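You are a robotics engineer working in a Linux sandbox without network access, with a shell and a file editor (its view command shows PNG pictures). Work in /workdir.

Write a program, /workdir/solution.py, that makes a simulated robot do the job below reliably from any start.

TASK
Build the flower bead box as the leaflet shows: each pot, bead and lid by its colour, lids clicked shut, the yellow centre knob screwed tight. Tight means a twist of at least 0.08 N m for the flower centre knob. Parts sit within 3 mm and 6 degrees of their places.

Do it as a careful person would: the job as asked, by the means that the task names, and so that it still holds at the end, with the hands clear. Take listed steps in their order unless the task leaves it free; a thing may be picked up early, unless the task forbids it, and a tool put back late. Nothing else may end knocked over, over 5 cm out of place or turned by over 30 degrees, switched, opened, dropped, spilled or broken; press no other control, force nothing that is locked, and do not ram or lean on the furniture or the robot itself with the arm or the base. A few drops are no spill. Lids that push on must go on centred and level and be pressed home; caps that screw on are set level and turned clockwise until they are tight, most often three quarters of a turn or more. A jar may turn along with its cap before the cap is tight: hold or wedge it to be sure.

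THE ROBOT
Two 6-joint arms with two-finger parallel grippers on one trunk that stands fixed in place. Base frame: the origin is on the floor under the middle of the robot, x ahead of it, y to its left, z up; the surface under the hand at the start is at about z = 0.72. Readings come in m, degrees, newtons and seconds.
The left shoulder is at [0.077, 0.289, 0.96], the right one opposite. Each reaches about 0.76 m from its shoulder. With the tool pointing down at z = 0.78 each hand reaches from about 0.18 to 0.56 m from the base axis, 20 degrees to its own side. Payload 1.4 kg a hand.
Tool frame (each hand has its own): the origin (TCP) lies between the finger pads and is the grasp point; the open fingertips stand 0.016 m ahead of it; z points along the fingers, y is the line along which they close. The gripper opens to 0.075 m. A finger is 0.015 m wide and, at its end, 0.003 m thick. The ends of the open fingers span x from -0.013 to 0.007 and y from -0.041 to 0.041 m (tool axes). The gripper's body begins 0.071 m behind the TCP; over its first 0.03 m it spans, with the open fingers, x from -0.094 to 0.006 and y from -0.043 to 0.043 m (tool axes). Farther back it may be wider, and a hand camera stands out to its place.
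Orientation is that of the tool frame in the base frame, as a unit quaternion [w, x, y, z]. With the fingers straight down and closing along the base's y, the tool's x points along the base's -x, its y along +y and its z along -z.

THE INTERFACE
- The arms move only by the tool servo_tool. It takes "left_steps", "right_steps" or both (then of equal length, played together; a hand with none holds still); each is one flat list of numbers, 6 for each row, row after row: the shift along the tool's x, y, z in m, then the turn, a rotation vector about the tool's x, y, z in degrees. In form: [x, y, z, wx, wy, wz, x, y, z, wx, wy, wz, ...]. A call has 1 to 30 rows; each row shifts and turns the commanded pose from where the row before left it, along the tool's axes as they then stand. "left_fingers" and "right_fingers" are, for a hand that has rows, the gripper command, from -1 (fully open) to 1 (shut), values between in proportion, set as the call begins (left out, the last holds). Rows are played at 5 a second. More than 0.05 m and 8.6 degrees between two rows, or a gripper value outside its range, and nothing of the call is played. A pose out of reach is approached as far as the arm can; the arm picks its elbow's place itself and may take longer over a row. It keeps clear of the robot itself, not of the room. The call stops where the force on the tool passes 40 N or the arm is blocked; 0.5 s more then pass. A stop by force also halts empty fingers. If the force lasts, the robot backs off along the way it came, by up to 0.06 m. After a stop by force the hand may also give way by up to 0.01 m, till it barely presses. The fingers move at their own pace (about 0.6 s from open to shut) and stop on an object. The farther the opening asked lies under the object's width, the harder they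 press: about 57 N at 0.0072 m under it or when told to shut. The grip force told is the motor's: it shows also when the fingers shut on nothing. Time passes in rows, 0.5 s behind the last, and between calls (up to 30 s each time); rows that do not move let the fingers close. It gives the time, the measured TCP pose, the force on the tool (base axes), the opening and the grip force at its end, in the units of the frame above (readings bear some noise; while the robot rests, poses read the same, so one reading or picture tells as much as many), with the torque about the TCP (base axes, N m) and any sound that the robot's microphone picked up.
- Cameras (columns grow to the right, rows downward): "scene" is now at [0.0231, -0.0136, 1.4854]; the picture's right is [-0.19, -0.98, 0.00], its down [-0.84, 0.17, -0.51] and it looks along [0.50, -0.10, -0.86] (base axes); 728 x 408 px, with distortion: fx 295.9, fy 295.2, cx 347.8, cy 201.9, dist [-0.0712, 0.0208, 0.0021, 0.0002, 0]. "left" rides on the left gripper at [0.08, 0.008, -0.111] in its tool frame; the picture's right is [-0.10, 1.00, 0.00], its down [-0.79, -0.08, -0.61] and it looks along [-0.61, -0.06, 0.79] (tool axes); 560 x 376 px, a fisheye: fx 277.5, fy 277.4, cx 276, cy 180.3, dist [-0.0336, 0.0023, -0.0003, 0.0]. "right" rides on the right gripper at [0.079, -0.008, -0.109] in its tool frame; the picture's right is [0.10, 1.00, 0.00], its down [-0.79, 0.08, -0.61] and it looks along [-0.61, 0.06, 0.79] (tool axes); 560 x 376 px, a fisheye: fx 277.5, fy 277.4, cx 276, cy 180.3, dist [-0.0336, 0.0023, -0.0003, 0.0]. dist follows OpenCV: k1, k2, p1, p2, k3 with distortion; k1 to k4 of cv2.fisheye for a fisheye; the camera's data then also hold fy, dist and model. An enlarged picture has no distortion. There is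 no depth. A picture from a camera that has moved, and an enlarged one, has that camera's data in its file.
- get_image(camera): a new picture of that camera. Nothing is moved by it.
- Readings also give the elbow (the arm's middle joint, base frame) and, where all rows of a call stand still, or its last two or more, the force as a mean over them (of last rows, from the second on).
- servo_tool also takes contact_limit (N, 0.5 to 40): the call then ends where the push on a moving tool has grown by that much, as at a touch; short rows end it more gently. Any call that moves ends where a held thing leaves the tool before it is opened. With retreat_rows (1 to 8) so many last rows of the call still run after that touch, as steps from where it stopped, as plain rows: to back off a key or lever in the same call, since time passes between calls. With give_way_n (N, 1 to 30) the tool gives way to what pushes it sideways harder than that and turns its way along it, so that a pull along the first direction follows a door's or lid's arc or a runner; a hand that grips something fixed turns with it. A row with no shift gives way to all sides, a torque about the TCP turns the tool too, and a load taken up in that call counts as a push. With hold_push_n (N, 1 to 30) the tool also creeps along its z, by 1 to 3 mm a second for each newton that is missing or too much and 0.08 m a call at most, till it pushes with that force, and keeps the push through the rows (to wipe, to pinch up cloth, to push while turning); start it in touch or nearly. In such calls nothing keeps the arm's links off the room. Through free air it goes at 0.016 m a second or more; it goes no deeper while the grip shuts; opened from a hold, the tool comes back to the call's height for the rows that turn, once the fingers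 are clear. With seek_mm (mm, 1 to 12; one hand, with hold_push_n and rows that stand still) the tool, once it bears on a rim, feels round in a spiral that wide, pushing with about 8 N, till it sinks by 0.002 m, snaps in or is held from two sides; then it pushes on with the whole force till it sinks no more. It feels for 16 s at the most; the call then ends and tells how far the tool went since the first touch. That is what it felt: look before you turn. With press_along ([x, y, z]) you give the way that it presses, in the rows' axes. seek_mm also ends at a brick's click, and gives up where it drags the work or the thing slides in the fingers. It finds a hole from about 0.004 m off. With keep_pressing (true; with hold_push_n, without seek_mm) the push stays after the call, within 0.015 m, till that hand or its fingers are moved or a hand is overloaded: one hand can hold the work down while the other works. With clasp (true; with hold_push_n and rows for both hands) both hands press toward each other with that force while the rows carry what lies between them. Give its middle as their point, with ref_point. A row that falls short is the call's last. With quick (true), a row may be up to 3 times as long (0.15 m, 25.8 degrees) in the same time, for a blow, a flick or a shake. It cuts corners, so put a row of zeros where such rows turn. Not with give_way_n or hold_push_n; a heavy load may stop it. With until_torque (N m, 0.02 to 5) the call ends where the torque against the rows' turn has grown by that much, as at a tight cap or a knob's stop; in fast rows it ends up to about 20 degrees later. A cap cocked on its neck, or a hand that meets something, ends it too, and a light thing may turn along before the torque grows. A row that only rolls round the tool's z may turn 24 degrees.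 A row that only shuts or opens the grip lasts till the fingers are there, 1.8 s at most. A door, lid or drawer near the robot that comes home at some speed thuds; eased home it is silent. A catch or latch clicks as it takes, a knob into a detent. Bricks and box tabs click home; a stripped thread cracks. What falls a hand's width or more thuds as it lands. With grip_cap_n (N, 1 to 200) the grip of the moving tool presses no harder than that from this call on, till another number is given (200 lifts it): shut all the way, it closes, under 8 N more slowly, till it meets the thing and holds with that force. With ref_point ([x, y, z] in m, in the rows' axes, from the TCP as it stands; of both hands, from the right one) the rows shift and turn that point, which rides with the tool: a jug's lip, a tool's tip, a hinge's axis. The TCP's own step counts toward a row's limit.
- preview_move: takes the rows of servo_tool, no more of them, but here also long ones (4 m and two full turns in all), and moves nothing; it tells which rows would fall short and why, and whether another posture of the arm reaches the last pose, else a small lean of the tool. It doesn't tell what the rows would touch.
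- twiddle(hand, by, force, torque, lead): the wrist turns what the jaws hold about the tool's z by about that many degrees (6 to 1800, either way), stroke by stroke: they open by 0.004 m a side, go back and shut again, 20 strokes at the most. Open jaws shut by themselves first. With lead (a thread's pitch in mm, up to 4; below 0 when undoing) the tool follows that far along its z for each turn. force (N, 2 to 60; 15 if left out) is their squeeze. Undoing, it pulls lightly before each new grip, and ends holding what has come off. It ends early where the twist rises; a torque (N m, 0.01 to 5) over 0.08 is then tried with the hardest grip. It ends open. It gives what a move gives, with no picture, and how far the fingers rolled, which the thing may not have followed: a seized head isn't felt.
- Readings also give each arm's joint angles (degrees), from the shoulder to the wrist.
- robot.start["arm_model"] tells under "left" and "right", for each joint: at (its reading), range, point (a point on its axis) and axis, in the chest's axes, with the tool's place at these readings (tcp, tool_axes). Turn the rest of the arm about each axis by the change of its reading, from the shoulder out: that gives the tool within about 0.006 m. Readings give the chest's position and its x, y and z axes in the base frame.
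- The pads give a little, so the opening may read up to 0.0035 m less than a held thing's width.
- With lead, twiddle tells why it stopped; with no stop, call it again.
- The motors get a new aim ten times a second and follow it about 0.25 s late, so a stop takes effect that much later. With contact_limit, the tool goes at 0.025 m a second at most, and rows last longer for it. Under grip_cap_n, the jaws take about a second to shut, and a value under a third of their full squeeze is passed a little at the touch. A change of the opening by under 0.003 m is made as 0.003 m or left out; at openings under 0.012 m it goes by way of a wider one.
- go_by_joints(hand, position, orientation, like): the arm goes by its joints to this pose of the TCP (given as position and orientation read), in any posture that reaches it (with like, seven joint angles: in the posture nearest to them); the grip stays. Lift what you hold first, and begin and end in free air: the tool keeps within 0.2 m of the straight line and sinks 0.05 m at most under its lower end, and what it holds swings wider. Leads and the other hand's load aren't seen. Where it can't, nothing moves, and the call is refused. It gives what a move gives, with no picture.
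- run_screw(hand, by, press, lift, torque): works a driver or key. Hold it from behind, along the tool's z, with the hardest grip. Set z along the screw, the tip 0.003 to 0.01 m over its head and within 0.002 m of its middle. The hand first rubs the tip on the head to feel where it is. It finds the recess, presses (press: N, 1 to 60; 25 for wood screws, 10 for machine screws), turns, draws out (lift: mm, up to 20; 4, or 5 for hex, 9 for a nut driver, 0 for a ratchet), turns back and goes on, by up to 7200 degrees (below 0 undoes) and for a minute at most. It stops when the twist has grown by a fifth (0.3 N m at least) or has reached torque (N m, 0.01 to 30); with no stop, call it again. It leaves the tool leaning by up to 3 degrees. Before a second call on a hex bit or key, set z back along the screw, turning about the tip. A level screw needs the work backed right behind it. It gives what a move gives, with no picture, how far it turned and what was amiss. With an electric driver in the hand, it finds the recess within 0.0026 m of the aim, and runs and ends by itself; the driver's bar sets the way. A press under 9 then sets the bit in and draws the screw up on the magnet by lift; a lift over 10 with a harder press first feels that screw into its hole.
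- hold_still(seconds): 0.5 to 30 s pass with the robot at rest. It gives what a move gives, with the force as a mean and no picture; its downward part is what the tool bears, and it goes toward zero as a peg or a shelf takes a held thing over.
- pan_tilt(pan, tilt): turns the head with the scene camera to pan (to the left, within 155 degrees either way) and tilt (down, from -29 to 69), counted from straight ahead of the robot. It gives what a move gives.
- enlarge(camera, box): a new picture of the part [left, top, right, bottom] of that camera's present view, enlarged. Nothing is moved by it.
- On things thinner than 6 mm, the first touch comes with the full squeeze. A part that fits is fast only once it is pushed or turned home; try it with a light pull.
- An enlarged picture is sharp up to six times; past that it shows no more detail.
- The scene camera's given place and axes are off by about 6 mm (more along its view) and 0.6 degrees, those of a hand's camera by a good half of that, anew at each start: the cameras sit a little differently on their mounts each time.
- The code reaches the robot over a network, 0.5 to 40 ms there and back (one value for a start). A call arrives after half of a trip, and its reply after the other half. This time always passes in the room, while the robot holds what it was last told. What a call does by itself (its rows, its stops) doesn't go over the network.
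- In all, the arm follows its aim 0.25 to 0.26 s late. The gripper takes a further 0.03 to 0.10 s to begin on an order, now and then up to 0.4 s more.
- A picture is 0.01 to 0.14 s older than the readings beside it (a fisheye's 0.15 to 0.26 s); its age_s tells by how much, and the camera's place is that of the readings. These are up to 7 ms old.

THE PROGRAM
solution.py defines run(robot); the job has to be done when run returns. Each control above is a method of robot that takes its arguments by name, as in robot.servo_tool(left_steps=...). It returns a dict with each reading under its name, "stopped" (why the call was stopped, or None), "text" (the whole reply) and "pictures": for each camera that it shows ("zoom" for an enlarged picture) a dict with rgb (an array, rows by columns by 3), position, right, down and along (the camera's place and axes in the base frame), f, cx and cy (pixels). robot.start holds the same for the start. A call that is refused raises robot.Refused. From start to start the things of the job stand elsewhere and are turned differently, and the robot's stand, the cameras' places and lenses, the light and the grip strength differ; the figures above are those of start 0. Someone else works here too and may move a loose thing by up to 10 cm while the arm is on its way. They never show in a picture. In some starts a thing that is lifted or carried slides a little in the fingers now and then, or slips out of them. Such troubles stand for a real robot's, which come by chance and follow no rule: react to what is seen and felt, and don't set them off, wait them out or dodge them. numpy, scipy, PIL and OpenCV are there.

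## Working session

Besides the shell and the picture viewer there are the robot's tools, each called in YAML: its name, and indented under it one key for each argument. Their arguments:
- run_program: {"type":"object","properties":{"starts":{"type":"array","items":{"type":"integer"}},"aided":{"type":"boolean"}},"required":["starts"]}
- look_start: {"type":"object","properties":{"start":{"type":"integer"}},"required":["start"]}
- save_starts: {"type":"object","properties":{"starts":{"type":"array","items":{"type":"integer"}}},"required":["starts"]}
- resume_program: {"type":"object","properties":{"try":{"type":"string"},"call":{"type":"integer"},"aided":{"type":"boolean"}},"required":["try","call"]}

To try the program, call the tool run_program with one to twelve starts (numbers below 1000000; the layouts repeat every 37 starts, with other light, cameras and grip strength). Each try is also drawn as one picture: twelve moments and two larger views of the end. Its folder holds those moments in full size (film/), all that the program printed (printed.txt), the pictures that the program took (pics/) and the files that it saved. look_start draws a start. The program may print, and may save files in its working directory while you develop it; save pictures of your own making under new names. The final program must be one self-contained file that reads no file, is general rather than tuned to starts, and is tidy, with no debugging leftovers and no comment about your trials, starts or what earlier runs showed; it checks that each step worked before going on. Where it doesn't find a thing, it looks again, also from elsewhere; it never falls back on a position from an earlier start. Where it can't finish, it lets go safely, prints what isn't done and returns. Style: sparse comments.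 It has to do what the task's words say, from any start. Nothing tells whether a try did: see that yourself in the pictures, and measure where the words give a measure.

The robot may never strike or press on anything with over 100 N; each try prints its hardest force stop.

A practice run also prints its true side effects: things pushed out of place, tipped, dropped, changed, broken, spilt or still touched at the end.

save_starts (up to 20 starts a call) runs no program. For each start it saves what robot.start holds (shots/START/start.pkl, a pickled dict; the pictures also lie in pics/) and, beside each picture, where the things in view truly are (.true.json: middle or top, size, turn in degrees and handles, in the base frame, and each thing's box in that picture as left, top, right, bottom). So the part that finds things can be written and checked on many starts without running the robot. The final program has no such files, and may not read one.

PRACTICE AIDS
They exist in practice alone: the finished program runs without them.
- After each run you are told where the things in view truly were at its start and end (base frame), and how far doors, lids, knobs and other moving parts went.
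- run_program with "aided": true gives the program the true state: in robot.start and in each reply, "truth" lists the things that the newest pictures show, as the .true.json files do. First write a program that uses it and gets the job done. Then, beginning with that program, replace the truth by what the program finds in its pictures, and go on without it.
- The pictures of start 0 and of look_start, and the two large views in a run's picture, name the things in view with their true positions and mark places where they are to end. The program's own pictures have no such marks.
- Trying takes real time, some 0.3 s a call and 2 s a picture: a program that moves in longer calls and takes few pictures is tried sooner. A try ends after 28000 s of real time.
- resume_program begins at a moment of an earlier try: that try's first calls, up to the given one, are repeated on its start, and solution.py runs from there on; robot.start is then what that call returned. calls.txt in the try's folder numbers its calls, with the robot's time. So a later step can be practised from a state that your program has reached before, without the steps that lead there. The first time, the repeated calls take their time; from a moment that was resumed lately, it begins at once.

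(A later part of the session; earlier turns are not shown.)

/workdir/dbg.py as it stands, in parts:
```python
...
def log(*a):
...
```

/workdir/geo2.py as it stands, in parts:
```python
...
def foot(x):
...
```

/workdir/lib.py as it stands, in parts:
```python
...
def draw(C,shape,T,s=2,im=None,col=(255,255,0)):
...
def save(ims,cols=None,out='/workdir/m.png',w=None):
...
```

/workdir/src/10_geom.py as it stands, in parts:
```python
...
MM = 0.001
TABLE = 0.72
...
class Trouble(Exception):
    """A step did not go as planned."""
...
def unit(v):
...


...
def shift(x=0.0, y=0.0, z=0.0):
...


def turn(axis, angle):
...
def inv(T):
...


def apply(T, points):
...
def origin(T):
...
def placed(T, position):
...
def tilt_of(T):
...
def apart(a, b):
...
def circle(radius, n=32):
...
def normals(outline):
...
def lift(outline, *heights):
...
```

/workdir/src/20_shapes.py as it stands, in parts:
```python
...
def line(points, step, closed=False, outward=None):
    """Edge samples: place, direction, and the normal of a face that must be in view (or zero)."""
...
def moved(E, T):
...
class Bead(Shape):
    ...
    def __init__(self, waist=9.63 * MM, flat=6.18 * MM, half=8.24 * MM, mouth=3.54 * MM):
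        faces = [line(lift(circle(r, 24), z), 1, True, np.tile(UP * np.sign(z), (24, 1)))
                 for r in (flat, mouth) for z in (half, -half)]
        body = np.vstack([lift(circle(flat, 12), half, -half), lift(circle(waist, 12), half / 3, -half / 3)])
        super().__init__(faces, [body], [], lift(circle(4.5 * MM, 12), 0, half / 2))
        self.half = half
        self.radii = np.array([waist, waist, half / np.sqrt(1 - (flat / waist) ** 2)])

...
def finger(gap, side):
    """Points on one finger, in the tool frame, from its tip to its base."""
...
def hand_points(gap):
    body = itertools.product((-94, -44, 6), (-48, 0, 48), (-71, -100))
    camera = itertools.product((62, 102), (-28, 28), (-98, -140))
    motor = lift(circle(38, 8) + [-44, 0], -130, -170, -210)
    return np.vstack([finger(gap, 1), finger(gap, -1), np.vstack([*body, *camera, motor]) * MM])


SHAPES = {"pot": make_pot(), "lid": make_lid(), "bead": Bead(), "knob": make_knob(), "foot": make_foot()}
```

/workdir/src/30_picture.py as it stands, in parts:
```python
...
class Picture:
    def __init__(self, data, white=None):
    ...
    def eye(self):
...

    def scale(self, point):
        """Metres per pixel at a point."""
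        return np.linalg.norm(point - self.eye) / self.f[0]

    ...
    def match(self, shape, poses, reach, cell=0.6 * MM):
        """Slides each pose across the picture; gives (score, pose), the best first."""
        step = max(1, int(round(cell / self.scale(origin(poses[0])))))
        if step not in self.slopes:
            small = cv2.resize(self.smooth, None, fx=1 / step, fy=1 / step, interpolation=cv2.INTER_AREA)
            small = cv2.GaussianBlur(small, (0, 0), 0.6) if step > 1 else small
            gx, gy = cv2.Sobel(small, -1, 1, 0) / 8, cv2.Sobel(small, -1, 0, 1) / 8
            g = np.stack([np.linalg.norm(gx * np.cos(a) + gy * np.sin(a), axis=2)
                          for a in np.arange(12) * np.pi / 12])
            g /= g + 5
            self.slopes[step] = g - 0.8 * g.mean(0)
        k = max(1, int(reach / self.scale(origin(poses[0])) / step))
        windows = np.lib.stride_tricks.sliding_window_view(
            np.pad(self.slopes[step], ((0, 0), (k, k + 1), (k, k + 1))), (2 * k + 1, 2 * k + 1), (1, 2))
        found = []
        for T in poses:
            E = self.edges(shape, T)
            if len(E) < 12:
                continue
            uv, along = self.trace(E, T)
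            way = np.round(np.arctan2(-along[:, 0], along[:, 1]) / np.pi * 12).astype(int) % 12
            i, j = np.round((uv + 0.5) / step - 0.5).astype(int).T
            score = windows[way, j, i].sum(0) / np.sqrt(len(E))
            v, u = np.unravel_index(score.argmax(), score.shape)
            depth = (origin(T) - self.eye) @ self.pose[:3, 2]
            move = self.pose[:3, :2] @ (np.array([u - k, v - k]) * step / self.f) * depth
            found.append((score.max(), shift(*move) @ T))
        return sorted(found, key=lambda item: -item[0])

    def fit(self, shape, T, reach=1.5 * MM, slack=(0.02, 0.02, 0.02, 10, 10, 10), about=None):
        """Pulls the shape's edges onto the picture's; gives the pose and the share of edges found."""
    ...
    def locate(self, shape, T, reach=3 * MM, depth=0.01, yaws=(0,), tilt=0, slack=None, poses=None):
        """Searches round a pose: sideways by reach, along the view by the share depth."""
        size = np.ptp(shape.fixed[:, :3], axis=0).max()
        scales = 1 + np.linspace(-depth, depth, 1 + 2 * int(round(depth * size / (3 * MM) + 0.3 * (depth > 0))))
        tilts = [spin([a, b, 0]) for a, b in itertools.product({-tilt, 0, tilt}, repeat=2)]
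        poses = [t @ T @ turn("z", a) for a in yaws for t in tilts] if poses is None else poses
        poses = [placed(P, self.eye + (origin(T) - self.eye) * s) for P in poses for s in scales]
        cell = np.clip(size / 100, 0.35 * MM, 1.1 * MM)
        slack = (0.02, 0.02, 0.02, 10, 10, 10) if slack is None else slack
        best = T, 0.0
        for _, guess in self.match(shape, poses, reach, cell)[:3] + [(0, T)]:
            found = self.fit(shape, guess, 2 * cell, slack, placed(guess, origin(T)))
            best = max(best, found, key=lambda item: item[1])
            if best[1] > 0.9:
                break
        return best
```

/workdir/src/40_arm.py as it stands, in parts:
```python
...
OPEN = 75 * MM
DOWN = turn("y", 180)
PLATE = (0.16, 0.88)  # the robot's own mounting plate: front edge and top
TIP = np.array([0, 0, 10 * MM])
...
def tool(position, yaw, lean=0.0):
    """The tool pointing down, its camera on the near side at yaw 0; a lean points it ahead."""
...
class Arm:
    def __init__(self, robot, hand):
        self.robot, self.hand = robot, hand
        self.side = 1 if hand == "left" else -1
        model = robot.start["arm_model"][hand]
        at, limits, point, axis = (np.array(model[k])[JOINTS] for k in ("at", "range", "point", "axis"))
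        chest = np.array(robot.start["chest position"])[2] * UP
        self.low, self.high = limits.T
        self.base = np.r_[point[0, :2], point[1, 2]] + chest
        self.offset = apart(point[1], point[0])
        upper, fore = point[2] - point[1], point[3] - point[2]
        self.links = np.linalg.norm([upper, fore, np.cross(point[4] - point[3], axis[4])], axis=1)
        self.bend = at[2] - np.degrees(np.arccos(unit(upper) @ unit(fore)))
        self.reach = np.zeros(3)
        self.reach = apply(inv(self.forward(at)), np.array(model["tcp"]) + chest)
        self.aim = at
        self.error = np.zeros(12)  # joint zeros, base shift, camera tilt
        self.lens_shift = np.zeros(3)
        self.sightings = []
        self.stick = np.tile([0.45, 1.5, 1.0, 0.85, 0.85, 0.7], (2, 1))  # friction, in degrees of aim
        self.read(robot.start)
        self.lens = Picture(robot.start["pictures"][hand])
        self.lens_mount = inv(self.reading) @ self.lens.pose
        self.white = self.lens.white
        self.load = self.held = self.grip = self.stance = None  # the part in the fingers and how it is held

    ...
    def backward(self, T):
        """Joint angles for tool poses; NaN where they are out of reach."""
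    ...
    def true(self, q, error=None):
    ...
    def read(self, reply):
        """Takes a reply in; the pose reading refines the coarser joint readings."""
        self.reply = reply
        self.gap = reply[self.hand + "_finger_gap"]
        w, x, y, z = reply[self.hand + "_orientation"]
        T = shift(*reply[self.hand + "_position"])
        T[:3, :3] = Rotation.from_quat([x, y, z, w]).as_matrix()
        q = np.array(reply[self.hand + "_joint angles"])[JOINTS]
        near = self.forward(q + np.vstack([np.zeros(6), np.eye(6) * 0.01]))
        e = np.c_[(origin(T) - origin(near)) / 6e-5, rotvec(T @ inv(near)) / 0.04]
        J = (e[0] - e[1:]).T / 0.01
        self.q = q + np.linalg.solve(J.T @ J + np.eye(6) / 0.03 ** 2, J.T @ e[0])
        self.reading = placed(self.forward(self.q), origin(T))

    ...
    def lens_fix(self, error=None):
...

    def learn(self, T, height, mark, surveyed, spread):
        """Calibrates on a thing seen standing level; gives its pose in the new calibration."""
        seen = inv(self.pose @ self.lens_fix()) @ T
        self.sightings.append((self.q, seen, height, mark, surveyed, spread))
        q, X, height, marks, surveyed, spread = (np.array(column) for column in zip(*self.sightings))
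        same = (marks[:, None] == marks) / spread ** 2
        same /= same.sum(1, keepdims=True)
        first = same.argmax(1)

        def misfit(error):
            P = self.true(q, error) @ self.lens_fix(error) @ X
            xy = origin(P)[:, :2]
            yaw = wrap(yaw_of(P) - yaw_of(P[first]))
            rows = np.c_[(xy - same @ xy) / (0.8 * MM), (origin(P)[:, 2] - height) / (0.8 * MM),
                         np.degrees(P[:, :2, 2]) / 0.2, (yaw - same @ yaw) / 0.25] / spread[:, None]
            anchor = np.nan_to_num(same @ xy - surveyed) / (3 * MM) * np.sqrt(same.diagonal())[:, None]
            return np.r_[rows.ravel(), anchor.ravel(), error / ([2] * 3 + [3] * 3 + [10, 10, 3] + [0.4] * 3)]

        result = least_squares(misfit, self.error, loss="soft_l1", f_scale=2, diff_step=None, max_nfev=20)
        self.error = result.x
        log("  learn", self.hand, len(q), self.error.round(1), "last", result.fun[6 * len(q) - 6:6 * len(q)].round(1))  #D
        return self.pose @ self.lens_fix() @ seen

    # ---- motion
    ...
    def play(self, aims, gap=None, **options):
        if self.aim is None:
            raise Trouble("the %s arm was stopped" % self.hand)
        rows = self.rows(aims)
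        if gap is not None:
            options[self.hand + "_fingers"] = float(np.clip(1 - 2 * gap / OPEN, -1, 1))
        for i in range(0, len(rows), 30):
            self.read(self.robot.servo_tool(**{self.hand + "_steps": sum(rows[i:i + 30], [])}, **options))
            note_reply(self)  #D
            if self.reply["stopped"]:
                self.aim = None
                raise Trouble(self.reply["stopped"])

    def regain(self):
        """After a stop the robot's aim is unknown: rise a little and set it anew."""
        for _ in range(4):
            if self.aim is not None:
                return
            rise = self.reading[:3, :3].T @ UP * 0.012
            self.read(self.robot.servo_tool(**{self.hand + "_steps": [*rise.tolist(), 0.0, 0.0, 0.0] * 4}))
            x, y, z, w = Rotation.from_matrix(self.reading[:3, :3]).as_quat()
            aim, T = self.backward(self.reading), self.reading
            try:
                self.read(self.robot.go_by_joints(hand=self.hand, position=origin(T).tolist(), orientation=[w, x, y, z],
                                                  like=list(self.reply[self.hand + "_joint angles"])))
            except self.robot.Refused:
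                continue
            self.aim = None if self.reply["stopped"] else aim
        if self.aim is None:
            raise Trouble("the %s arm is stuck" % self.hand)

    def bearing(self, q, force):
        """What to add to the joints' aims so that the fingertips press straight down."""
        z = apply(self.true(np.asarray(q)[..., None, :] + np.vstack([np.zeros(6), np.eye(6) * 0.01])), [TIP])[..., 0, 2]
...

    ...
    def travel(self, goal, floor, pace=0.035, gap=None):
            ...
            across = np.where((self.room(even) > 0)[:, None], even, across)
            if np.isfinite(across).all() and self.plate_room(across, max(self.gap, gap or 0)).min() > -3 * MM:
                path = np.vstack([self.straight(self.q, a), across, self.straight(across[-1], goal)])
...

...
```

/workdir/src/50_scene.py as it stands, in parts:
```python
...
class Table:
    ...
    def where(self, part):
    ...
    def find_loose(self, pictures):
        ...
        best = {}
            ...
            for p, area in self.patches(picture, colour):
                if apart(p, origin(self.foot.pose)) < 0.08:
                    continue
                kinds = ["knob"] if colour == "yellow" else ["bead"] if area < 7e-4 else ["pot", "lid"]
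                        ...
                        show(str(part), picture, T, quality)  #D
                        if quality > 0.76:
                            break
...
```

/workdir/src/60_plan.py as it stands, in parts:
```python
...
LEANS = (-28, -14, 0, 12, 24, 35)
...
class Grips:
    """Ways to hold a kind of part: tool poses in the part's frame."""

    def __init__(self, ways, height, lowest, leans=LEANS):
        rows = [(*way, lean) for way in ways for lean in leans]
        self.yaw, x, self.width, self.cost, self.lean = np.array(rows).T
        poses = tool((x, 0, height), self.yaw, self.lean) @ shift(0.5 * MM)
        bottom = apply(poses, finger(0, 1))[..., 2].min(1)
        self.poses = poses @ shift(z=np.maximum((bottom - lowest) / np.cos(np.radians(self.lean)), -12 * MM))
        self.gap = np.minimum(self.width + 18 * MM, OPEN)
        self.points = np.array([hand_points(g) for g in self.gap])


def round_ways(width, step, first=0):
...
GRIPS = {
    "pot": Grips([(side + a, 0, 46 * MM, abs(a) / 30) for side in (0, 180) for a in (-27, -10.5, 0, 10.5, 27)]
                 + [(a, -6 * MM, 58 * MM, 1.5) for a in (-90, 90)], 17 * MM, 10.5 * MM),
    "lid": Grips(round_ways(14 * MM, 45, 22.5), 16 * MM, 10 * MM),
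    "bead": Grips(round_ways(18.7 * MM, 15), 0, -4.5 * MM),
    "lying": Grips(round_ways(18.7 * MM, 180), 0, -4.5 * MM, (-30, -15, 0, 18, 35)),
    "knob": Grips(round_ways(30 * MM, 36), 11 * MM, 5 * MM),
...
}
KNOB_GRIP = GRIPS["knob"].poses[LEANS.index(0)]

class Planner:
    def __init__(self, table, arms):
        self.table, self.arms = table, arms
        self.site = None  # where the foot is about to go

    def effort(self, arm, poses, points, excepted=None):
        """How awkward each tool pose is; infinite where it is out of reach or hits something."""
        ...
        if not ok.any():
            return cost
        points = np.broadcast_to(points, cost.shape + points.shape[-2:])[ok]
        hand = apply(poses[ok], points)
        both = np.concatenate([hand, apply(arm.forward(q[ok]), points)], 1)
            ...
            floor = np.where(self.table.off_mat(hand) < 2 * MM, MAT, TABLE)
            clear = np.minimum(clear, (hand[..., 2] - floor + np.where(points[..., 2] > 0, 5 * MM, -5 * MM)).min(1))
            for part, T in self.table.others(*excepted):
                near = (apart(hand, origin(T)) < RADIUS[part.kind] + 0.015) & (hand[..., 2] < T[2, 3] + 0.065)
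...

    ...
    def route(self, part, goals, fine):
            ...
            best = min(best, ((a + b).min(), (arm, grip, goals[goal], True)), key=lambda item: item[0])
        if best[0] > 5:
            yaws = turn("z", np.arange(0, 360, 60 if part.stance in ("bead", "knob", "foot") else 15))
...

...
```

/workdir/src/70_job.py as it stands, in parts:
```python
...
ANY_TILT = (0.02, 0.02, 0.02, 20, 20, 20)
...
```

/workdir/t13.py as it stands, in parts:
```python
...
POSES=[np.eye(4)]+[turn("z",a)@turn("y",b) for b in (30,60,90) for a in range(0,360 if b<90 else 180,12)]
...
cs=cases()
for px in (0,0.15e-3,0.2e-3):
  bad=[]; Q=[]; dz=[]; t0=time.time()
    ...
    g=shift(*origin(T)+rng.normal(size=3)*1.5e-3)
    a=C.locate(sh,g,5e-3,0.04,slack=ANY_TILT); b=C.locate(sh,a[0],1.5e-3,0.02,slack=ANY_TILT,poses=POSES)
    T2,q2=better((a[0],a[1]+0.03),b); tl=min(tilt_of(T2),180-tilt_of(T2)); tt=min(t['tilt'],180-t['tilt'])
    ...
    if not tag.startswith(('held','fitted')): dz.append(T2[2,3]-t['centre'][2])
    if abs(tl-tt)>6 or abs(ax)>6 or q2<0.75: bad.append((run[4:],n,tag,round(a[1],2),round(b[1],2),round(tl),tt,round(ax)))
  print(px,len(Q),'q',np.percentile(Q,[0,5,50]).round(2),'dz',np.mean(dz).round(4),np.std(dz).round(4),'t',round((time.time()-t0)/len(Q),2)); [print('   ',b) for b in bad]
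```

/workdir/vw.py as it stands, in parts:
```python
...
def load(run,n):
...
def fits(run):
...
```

View /workdir/m.png

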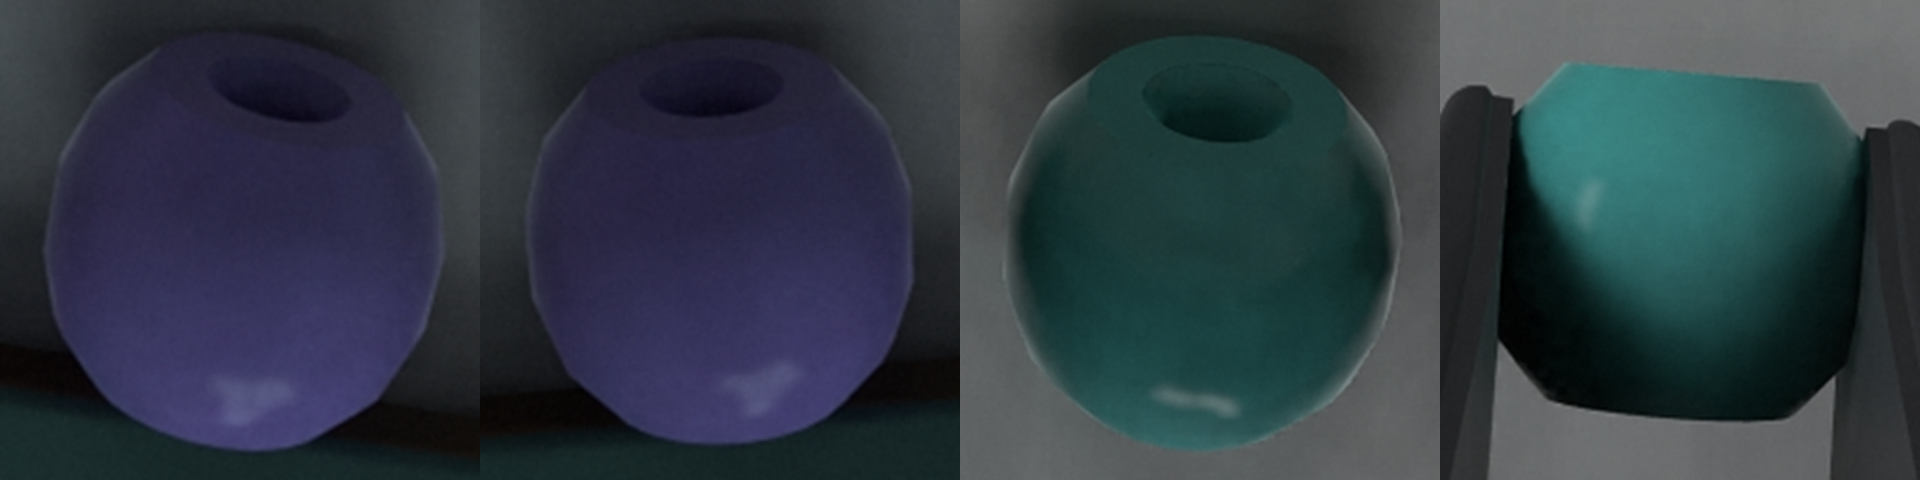

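```bash
cd /workdir && python3 - <<'EOF'
s=open('/workdir/src/20_shapes.py').read()
a=s.index('        faces = [line(lift(circle(r, 24), z)'); b=s.index("ARC = ")
s=s[:a]+'''        self.ends = [line(lift(circle(r, 24), half), 1, True) for r in (flat, mouth)]
        self.ends.append(line(lift(circle(flat, 24), -half), 1, True, lift(normals(circle(1, 24)), -0.8)))
        body = np.vstack([lift(circle(flat, 12), half, -half), lift(circle(waist, 12), half / 3, -half / 3)])
        super().__init__(self.ends, [body], [], lift(circle(4.5 * MM, 12), 0, half / 2))
        self.half = half
        self.radii = np.array([waist, waist, half / np.sqrt(1 - (flat / waist) ** 2)])

    def edges(self, eye):
        e = eye / self.radii
        u = unit(np.cross(e, [0.3, 0.9, 0.1]))
        basis = np.array([u, np.cross(unit(e), u)]) * np.sqrt(1 - 1 / (e @ e))
        rim = (circle(1, 48) @ basis + e / (e @ e)) * self.radii
        E = np.c_[rim, unit(np.roll(rim, -1, 0) - np.roll(rim, 1, 0)), np.zeros((48, 3))]
        ends = self.fixed if abs(eye[2]) > 2 * self.half else np.vstack([self.ends[2], moved(self.ends[2], turn("x", 180))])
        return np.vstack([moved(ends, turn("x", 180 * (eye[2] < 0))), E[np.abs(rim[:, 2]) < 0.95 * self.half]])


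'''+s[b:]
open('/workdir/src/20_shapes.py','w').write(s)
s=open('/workdir/src/30_picture.py').read()
s=s.replace("self.match(shape, poses, reach, cell)[:3]","self.match(shape, poses, reach, cell)[:3 + len(poses) // 60]")
open('/workdir/src/30_picture.py','w').write(s)
s=open('t13.py').read()
s=s.replace("b=C.locate(sh,a[0],1.5e-3,0.02,slack=ANY_TILT,poses=POSES)","b=C.locate(sh,g,5e-3,0.04,slack=ANY_TILT,poses=POSES) if a[1]<0.8 else a")
s=s.replace("(0,0.15e-3,0.2e-3)","(0,0.12e-3)").replace("round(a[1],2),round(b[1],2)","'%.2f %.2f'%(a[1],b[1])")
open('t13.py','w').write(s)
EOF
python3 t13.py
```

```text
0 130 q [0.36 0.83 0.94] dz -0.0015 0.0026 t 0.13
    ('start15', 83, 'teal bead', '0.48 0.50', 4, 90, 77)
    ('start15', 84, 'held teal bead', '0.33 0.33', 2, 90, -2)
0.00012 130 q [0.34 0.81 0.94] dz -0.0016 0.0025 t 0.12
    ('start15', 83, 'teal bead', '0.49 0.59', 31, 90, 60)
    ('start15', 84, 'held teal bead', '0.31 0.33', 2, 90, 46)
    ('start9', 74, 'held red bead', '0.71 0.71', 2, 1, 0)
```

```bash
cd /workdir && cat > t14.py <<'EOF'
from t12 import *
POSES=[np.eye(4)]+[turn("z",a)@turn("y",b) for b in (30,60,90) for a in range(0,360 if b<90 else 180,12)]
sh=SHAPES['bead']; ims=[]
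for n in (83,84):
    C=load('021_start15',n); T=[f[2] for f in fits('021_start15') if f[1]==n][0]
    print(apply(inv(T),C.eye)*1e3, len(C.edges(sh,T)), C.fit(sh,T)[1])
    m=C.match(sh,[placed(P,origin(T)) for P in POSES]+[T],5e-3,0.35e-3)
    print([(round(float(s),2),round(float(tilt_of(P))),round(np.degrees(np.arctan2(P[1,2],P[0,2])))) for s,P in m[:8]], np.degrees(np.arctan2(T[1,2],T[0,2])))
    ims+=[draw(C,sh,T),draw(C,sh,m[0][1])]
save(ims,4,w=480)
EOF
python3 t14.py
```

```text
[-150.7282   -2.3398   -8.1979] 48 1.0
[(1.86, 30, 0), (1.77, 30, 12), (1.75, 30, -12), (1.7, 30, -36), (1.69, 30, -24), (1.67, 30, -48), (1.61, 60, 48), (1.61, 30, -60)] 119.54079223236452
[-155.047     9.1248    8.0925] 37 0.9444444444444444
[(1.62, 30, -12), (1.59, 30, -24), (1.53, 30, 0), (1.52, 90, 120), (1.5, 0, 0), (1.5, 90, -59), (1.5, 30, -36), (1.49, 30, -48)] -58.703822076459225
```

```bash
cd /workdir && sed -i 's|score = windows\[way, j, i\].sum(0) / np.sqrt(len(E))|score = windows[way, j, i].mean(0)|; s|\[:3 + len(poses) // 60\]|[:3 + len(poses) // 20]|' src/30_picture.py && sed -i 's/(0,0.12e-3)/(0,)/' t13.py && python3 t13.py
```

```text
0 130 q [0.65 0.82 0.94] dz -0.0018 0.0026 t 0.13
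    ('start0', 64, 'purple bead', '0.60 0.67', 59, 90, -82)
    ('start0', 81, 'purple bead', '0.57 0.65', 34, 90, 53)
    ('start15', 21, 'teal bead', '0.51 0.71', 55, 90, -6)
```

```bash
cd /workdir && sed -i 's|score = windows\[way, j, i\].mean(0)|score = windows[way, j, i].sum(0) / len(E) ** 0.7|; s|\[:3 + len(poses) // 20\]|[:3 + len(poses) // 8]|' src/30_picture.py && python3 t13.py
```

```text
0 130 q [0.77 0.83 0.94] dz -0.0016 0.0025 t 0.15
```

```bash
cd /workdir && python3 - <<'EOF'
def edit(path, *pairs):
    s=open(path).read()
    for a,b in pairs:
        assert s.count(a)==1,(path,a,s.count(a))
        s=s.replace(a,b)
    open(path,'w').write(s)
edit('src/20_shapes.py',
("""    body = itertools.product((-94, -44, 6), (-48, 0, 48), (-71, -100))
    camera = itertools.product((62, 102), (-28, 28), (-98, -140))
""","""    body = itertools.product((-96, -44, 6), (-68, 0, 68), (-71, -100))
    camera = itertools.product((62, 100), (-18, 18), (-98, -140))
"""))
edit('src/30_picture.py',
("[:3 + len(poses) // 8]","[:max(3, 1800 // len(shape.fixed))]"),
('''    def scale(self, point):''','''    def slide(self, T, point, normal, share=1.0):
        """Moves a pose along the line of sight onto a plane: a small thing's size tells its distance poorly."""
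        ray = origin(T) - self.eye
        step = ray * ((point - origin(T)) @ normal) / (ray @ normal)
        return shift(*step * share) @ T if np.linalg.norm(step) < 9 * MM else T

    def scale(self, point):'''))
edit('src/40_arm.py',
("PLATE = (0.16, 0.88)","PLATE = (0.163, 0.88)"),
("""        self.read(robot.start)
""","""        self.snaps = 0
        self.read(robot.start)
"""),
("""        self.gap = reply[self.hand + "_finger_gap"]
""","""        self.gap = reply[self.hand + "_finger_gap"]
        self.snaps += any(sound in str(reply.get("heard")) for sound in ("snap", "click"))
"""),
('''    def learn(self, T, height, mark, surveyed, spread):
        """Calibrates on a thing seen standing level; gives its pose in the new calibration."""
        seen = inv(self.pose @ self.lens_fix()) @ T
        self.sightings.append((self.q, seen, height, mark, surveyed, spread))
''','''    def sighting(self, T):
        return self.q, inv(self.pose @ self.lens_fix()) @ T

    def learn(self, sightings, height, mark, surveyed, spread):
        """Calibrates on a thing seen standing level; gives its last pose in the new calibration."""
        self.sightings += [(*sighting, height, mark, surveyed, spread) for sighting in sightings]
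'''),
("        return self.pose @ self.lens_fix() @ seen\n","        return self.true(q[-1]) @ self.lens_fix() @ X[-1]\n"),
("diff_step=None, max_nfev=20","max_nfev=30"),
("""                raise Trouble(self.reply["stopped"])

""","""                raise Trouble(self.reply["stopped"])
            if "out of reach" in self.reply["text"] and (not self.anchor() or i + 30 < len(rows)):
                raise Trouble("the %s arm fell short" % self.hand)

    def anchor(self):
        \"\"\"The robot's aim is unknown after a stop or a move that fell short: set it to where the arm is.\"\"\"
        x, y, z, w = Rotation.from_matrix(self.reading[:3, :3]).as_quat()
        aim, self.aim = self.backward(self.reading), None
        try:
            self.read(self.robot.go_by_joints(hand=self.hand, position=origin(self.reading).tolist(),
                                              orientation=[w, x, y, z], like=self.reply[self.hand + "_joint angles"]))
        except self.robot.Refused as refusal:  #D
            log("REFUSED", refusal)  #D
            return False  #D
        except self.robot.Refused:
            return False
        self.aim = None if self.reply["stopped"] else aim
        return self.aim is not None

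"""))
s=open('src/40_arm.py').read()
a=s.index('    def regain(self):'); b=s.index('    def bearing(')
s=s[:a]+'''    def regain(self):
        for _ in range(4):
            if self.aim is None:
                rise = self.reading[:3, :3].T @ [0.002, 0, 0.012]
                self.read(self.robot.servo_tool(**{self.hand + "_steps": [*rise.tolist(), 0.0, 0.0, 0.0] * 4}))
                self.anchor()
        if self.aim is None:
            raise Trouble("the %s arm is stuck" % self.hand)

'''+s[b:]
s=s.replace("max(self.gap, gap or 0)).min() > -3 * MM","max(self.gap, gap or 0)).min() > -2 * MM")
open('src/40_arm.py','w').write(s)
edit('src/50_scene.py',
("""                if apart(p, origin(self.foot.pose)) < 0.08:
""","""                if apart(p, origin(self.foot.pose)) < 0.08 or apart(p, picture.eye) > 1.3 * (picture.eye[2] - TABLE):
"""),
("if quality > 0.76:","if quality > 0.9:"))
edit('src/60_plan.py',
("""    def __init__(self, ways, height, lowest, leans=LEANS):
        rows = [(*way, lean) for way in ways for lean in leans]
        self.yaw, x, self.width, self.cost, self.lean = np.array(rows).T
        poses = tool((x, 0, height), self.yaw, self.lean) @ shift(0.5 * MM)
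        bottom = apply(poses, finger(0, 1))[..., 2].min(1)
        self.poses = poses @ shift(z=np.maximum((bottom - lowest) / np.cos(np.radians(self.lean)), -12 * MM))
        self.gap = np.minimum(self.width + 18 * MM, OPEN)
""","""    def __init__(self, ways, height, lowest, leans=LEANS, shallow=0.0):
        styles = ((18 * MM, 0, 0), (9 * MM, shallow, 5))  # spare opening, height and cost: the second is for tight spots
        rows = [(*way, lean, *style) for way in ways for lean in leans for style in styles]
        self.yaw, x, self.width, cost, self.lean, self.spare, higher, extra = np.array(rows).T
        poses = tool((x, 0, height), self.yaw, self.lean) @ shift(0.5 * MM)
        bottom = apply(poses, finger(0, 1))[..., 2].min(1) - higher
        self.poses = poses @ shift(z=np.maximum((bottom - lowest) / np.cos(np.radians(self.lean)), -15 * MM))
        self.gap, self.cost = np.minimum(self.width + self.spare, OPEN), cost + extra
"""),
("""0, -4.5 * MM),
    "lying": Grips(round_ways(18.7 * MM, 180), 0, -4.5 * MM, (-30, -15, 0, 18, 35)),""","""0, -4.5 * MM, shallow=2 * MM),
    "lying": Grips(round_ways(18.7 * MM, 180), 0, -4.5 * MM, (-30, -15, 0, 18, 35), 3 * MM),"""),
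("""KNOB_GRIP = GRIPS["knob"].poses[LEANS.index(0)]""","""KNOB_GRIP = GRIPS["knob"].poses[GRIPS["knob"].lean == 0][0]"""),
("""        self.site = None  # where the foot is about to go
""","""        self.site = None  # where the foot is about to go
        self.whim, self.dice = 0, np.random.default_rng(1)  # after a failure, other ways get a chance
"""),
("""            clear = np.minimum(clear, (hand[..., 2] - floor + np.where(points[..., 2] > 0, 5 * MM, -5 * MM)).min(1))
""","""            above = hand[..., 2] - floor
            clear = np.minimum(clear, np.where(points[..., 2] > 0, 2.4 * above, above - 5 * MM).min(1))
"""),
("""        return cost

    def holding""","""        return cost + self.whim * self.dice.random(cost.shape)

    def holding"""),
("        if best[0] > 5:","        if best[0] > 5 + self.whim:"))
EOF
grep -n "heard" runs/021_start9/log.txt | head -3; python3 - <<'EOF'
import re,glob
import numpy as np
# arm z error seen in near sightings of pots and lids
for r in sorted(glob.glob('/workdir/runs/021_*')):
    z=[float(m.group(1)) for m in re.finditer(r"see \w+ (?:pot|lid|knob) p\d+ q 0\.[89]\d* \[ *[\d.-]+ +[\d.-]+ +([\d.]+) *\] yaw [\d.-]+ tilt (?!0\.[012]\n)",open(r+'/log.txt').read())]
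    print(r[-8:],z[:14])
EOF
```

```text
987:646    REPLY heard: snap
1092:709    REPLY heard: snap
1_start0 [728.2]
_start15 [725.1, 725.2, 724.6, 725.8, 725.9, 726.2, 725.6]
_start16 [726.5, 724.3, 724.8]
1_start2 []
1_start3 []
1_start6 [725.4, 725.4, 723.8, 724.3]
1_start7 [723.8, 723.2, 724.0]
1_start9 [724.3, 726.7, 726.7, 727.7, 727.5]
```

```bash
cd /workdir && ls && wc -l parts/* 2>/dev/null || wc -l *.py; cat build.py
```

```text
build.py
cal.py
cal_008_start1.pkl
cal_008_start18.pkl
dbg.py
dev
drv1.py
drv2.py
drv3.py
drv4.py
drv5.py
geo.py
geo2.py
geo3.py
lg.sh
lib.py
m.png
m1.png
m2.png
m3.png
mont.py
pics
pl1.py
plot.py
rect.py
runs
shots
solution.py
src
start0
summ.py
summ2.py
t1.py
t10.py
t11.py
t12.py
t13.py
t14.py
t2.py
t3.py
t4.py
t5.py
t6.py
t7.py
t8.py
t9.py
tau.py
vw.py
     7 build.py
    26 cal.py
    47 dbg.py
     8 drv1.py
    22 drv2.py
    22 drv3.py
    27 drv4.py
    18 drv5.py
    30 geo.py
    35 geo2.py
    12 geo3.py
    33 lib.py
    12 mont.py
    10 pl1.py
     8 plot.py
    16 rect.py
  1634 solution.py
    12 summ.py
    11 summ2.py
    18 t1.py
    14 t10.py
    19 t11.py
    19 t12.py
    22 t13.py
    10 t14.py
    23 t2.py
    11 t3.py
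    36 t4.py
    11 t5.py
    14 t6.py
    17 t7.py
    22 t8.py
    11 t9.py
     7 tau.py
    23 vw.py
  2267 total
import glob,sys
src='\n\n'.join(open(f).read() for f in sorted(glob.glob('/workdir/src/*.py')))
if len(sys.argv)>1 and sys.argv[1]=='final':
    src=''.join(l for l in src.splitlines(True) if not l.rstrip().endswith('#D'))
else:
    src+='\n\n'+open('/workdir/dbg.py').read()+(open(sys.argv[1]).read() if len(sys.argv)>1 else '')
open('/workdir/solution.py','w').write(src); compile(src,'s','exec'); print(len(src.splitlines()),'lines')
```

```bash
cd /workdir && wc -l src/* && cat src/00* src/10* src/20*
```

```text
  122 src/10_geom.py
  122 src/20_shapes.py
  207 src/30_picture.py
  300 src/40_arm.py
  184 src/50_scene.py
  149 src/60_plan.py
  242 src/70_job.py
  267 src/80_steps.py
 1593 total
"""Builds the flower bead box: foot, five pots, five beads, five lids and the centre knob.

Lengths are in metres and angles in degrees. Poses are 4x4 matrices. The scene camera gives the
layout; the hand cameras calibrate the arms and guide every grasp and insertion.
"""
import itertools

import cv2
import numpy as np
from scipy.optimize import least_squares
from scipy.spatial import ConvexHull
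from scipy.spatial.transform import Rotation

MM = 0.001
TABLE = 0.72
MAT = TABLE + 6 * MM
COLOURS = ("red", "purple", "blue", "teal", "orange")  # anticlockwise round the foot
UP = np.array([0.0, 0.0, 1.0])


class Trouble(Exception):
    """A step did not go as planned."""


# ---------------------------------------------------------------- geometry

def unit(v):
    return v / (np.linalg.norm(v, axis=-1, keepdims=True) + 1e-12)


def wrap(angle):
    return (angle + 180) % 360 - 180


def shift(x=0.0, y=0.0, z=0.0):
    xyz = np.stack(np.broadcast_arrays(x, y, z), -1)
    T = np.tile(np.eye(4), xyz.shape[:-1] + (1, 1))
    T[..., :3, 3] = xyz
    return T


def turn(axis, angle):
    a = np.radians(angle)
    i, j = {"x": (1, 2), "y": (2, 0), "z": (0, 1)}[axis]
    T = np.tile(np.eye(4), np.shape(a) + (1, 1))
    T[..., i, i] = T[..., j, j] = np.cos(a)
    T[..., j, i] = np.sin(a)
    T[..., i, j] = -np.sin(a)
    return T


def spin(vector):
    T = np.eye(4)
    T[:3, :3] = cv2.Rodrigues(np.radians(np.asarray(vector, float)))[0]
    return T


def rotvec(T):
    return Rotation.from_matrix(T[..., :3, :3]).as_rotvec(degrees=True)


def inv(T):
    return np.linalg.inv(T)


def apply(T, points):
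    return np.asarray(points) @ np.swapaxes(T[..., :3, :3], -1, -2) + (
        T[..., :3, 3] if T.ndim == 2 else T[..., None, :3, 3])


def origin(T):
    return T[..., :3, 3]


def placed(T, position):
    T = T.copy()
    T[..., :3, 3] = position
    return T


def yaw_of(T):
    return np.degrees(np.arctan2(T[..., 1, 0], T[..., 0, 0]))


def tilt_of(T):
    return np.degrees(np.arccos(np.clip(T[..., 2, 2], -1, 1)))


def level(T):
    return shift(*origin(T)) @ turn("z", yaw_of(T))


def raised(T, height):
    return shift(z=height) @ T


def apart(a, b):
    return np.linalg.norm(np.asarray(a)[..., :2] - np.asarray(b)[..., :2], axis=-1)


def circle(radius, n=32):
    a = np.arange(n) * 2 * np.pi / n
    return np.c_[np.cos(a), np.sin(a)] * np.reshape(radius, (-1, 1))


def normals(outline):
    d = unit(np.roll(outline, -1, 0) - outline)
    return np.c_[d[:, 1], -d[:, 0]]


def grow(outline, by):
    n = normals(outline)
    m = np.roll(n, 1, 0)
    return outline + by * (n + m) / (1 + (n * m).sum(1))[:, None]


def lift(outline, *heights):
    return np.vstack([np.c_[outline, np.full(len(outline), z)] for z in heights])


def planes(points):
    return np.unique(ConvexHull(points).equations.round(7), axis=0)
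# ---------------------------------------------------------------- shapes

def line(points, step, closed=False, outward=None):
    """Edge samples: place, direction, and the normal of a face that must be in view (or zero)."""
    rows = []
    ends = np.roll(points, -1, 0) if closed else points[1:]
    for i, (a, b) in enumerate(zip(points, ends)):
        n = max(1, int(round(np.linalg.norm(b - a) / step)))
        face = np.zeros(3) if outward is None else outward[i]
        rows += [np.r_[a + (b - a) * (k + 0.5) / n, unit(b - a), face] for k in range(n)]
    return np.array(rows)


def ring(outline, z, side=0, step=2 * MM):
    """A level edge; side 1 where its wall faces the eye, -1 where it faces away, 0 all round."""
    return line(lift(outline, z), step, True, side * lift(normals(outline), 0))


def moved(E, T):
    return np.c_[apply(T, E[:, :3]), E[:, 3:6] @ T[:3, :3].T, E[:, 6:9] @ T[:3, :3].T]


class Shape:
    def __init__(self, edges, bodies=(), hides=None, skin=None):
        self.fixed, self.skin = np.vstack(edges), skin  # skin: points that show the part's colour
        self.bodies = [planes(b) for b in bodies]
        self.corners = np.vstack(bodies) if bodies else None
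        self.solids = self.bodies if hides is None else [planes(b) for b in hides]

    def edges(self, eye):
        return self.fixed

    def solids_at(self, T):
        return [s @ inv(T) for s in self.solids]

    def distance(self, T, points):
        local = apply(inv(T), points.reshape(-1, 3))
        near = np.min([(local @ b[:, :3].T + b[:, 3]).max(1) for b in self.bodies], 0)
        return near.reshape(points.shape[:-1])


class Bead(Shape):
    """A barrel: its outline moves with the eye. The origin is its middle."""

    def __init__(self, waist=9.63 * MM, flat=6.18 * MM, half=8.24 * MM, mouth=3.54 * MM):
        self.ends = [line(lift(circle(r, 24), half), 1, True) for r in (flat, mouth)]
        self.ends.append(line(lift(circle(flat, 24), -half), 1, True, lift(normals(circle(1, 24)), -0.8)))
        body = np.vstack([lift(circle(flat, 12), half, -half), lift(circle(waist, 12), half / 3, -half / 3)])
        super().__init__(self.ends, [body], [], lift(circle(4.5 * MM, 12), 0, half / 2))
        self.half = half
        self.radii = np.array([waist, waist, half / np.sqrt(1 - (flat / waist) ** 2)])

    def edges(self, eye):
        e = eye / self.radii
        u = unit(np.cross(e, [0.3, 0.9, 0.1]))
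        basis = np.array([u, np.cross(unit(e), u)]) * np.sqrt(1 - 1 / (e @ e))
        rim = (circle(1, 48) @ basis + e / (e @ e)) * self.radii
        E = np.c_[rim, unit(np.roll(rim, -1, 0) - np.roll(rim, 1, 0)), np.zeros((48, 3))]
        ends = self.fixed if abs(eye[2]) > 2 * self.half else np.vstack([self.ends[2], moved(self.ends[2], turn("x", 180))])
        return np.vstack([moved(ends, turn("x", 180 * (eye[2] < 0))), E[np.abs(rim[:, 2]) < 0.95 * self.half]])


ARC = np.radians(np.arange(-6, 7) * 21)
PETAL = np.vstack([np.c_[np.cos(ARC), np.sin(ARC)] * 23, [[-35, 5], [-35, -5]]]) * MM
SEATS = {c: turn("z", 72 * i) @ shift(59 * MM, 0, 11 * MM) for i, c in enumerate(COLOURS)}


def make_pot(height=24 * MM, wall=3.08 * MM):
    edges = [ring(PETAL, height), ring(grow(PETAL, -wall), height), ring(PETAL, 1 * MM, 1)]
    return Shape(edges, [lift(PETAL, 0, height)], skin=lift(grow(PETAL, -2 * wall), height, height / 2))


def make_lid(top=7.5 * MM, under=6.4 * MM, gem=23 * MM, table=4.46 * MM):
    edges = [ring(PETAL, top, -1), ring(PETAL, under, 1), ring(circle(table, 8), gem, step=1 * MM)]
    stone = np.vstack([lift(circle(7.5 * MM, 8), top, 19 * MM), lift(circle(table, 8), gem)])
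    return Shape(edges, [lift(PETAL, 0, top), stone], skin=lift(grow(PETAL, -4 * MM), top))


def make_knob(flange=27.8 * MM, thick=2.85 * MM, top=18 * MM, grip=15 * MM, wave=0.8 * MM):
    lobes = circle(grip + wave * np.cos(np.arange(80) * np.pi / 4), 80)
    edges = [ring(circle(flange), thick), ring(circle(flange), 0, 1), ring(lobes, top)]
    return Shape(edges, [lift(circle(flange, 16), 0, thick), lift(circle(grip + wave, 16), thick, top)],
                 [lift(circle(grip, 16), thick, top)], lift(circle(grip, 16), thick, top))


def make_foot():
    lobe = np.vstack([ring(circle(33.1 * MM), 9 * MM, step=3 * MM), ring(circle(33.1 * MM), 2 * MM, 1, 3 * MM)])
    seat = np.vstack([ring(circle(11.9 * MM, 24), 11 * MM), lobe[lobe[:, 0] > -3 * MM],
                      ring(grow(PETAL, 3.4 * MM), 16.9 * MM, step=4 * MM),
                      ring(grow(PETAL, 1.85 * MM), 17.35 * MM, step=4 * MM)])
    spots = [T @ shift(z=-11 * MM) for T in SEATS.values()]
    edges = [moved(seat, T) for T in spots] + [ring(circle(12 * MM), 39.6 * MM), ring(circle(3 * MM, 16), 49.7 * MM)]
    post = [lift(circle(12 * MM, 16), 0, 39.6 * MM), lift(circle(4 * MM, 8), 39.6 * MM, 49.7 * MM)]
    return Shape(edges, post + [apply(T, lift(circle(33 * MM, 12), 0, 17 * MM)) for T in spots], post,
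                 lift(circle(9 * MM, 12), 20 * MM, 30 * MM))


def make_fingertips(gap):
    lines = (((4, 0, 16), (-4, 0, 16), 1), ((-8, 0, 12), (-20, 0, -3), 2),
             ((7, 3.54, 12), (7, 6.38, -4), 1.4), ((7, 1.7, 16.1), (7, 2.7, 16.1), 0.25))
    return Shape([line((np.array([a, b]) * MM + [0, gap / 2, 0]) * [1, side, 1], step * MM)
                  for a, b, step in lines for side in (1, -1)])


def finger(gap, side):
    """Points on one finger, in the tool frame, from its tip to its base."""
    points = []
    for s in (0, 3, 7, 12, 18, 26, 36, 48, 62, 77):
        for k in np.linspace(0, 1, 3 + s // 10):
            x = 7 - k * (11 + min(s, 4) + 0.8 * s)
            points += [(x, y, 16 - s) for y in (0, 3 + s * (0.2 + 0.22 * k * min(s / 40, 1)))]
    return (np.array(points) * MM + [0, gap / 2, 0]) * [1, side, 1]


def hand_points(gap):
    body = itertools.product((-96, -44, 6), (-68, 0, 68), (-71, -100))
    camera = itertools.product((62, 100), (-18, 18), (-98, -140))
    motor = lift(circle(38, 8) + [-44, 0], -130, -170, -210)
    return np.vstack([finger(gap, 1), finger(gap, -1), np.vstack([*body, *camera, motor]) * MM])


SHAPES = {"pot": make_pot(), "lid": make_lid(), "bead": Bead(), "knob": make_knob(), "foot": make_foot()}cat: 'src/00*': No such file or directory
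```

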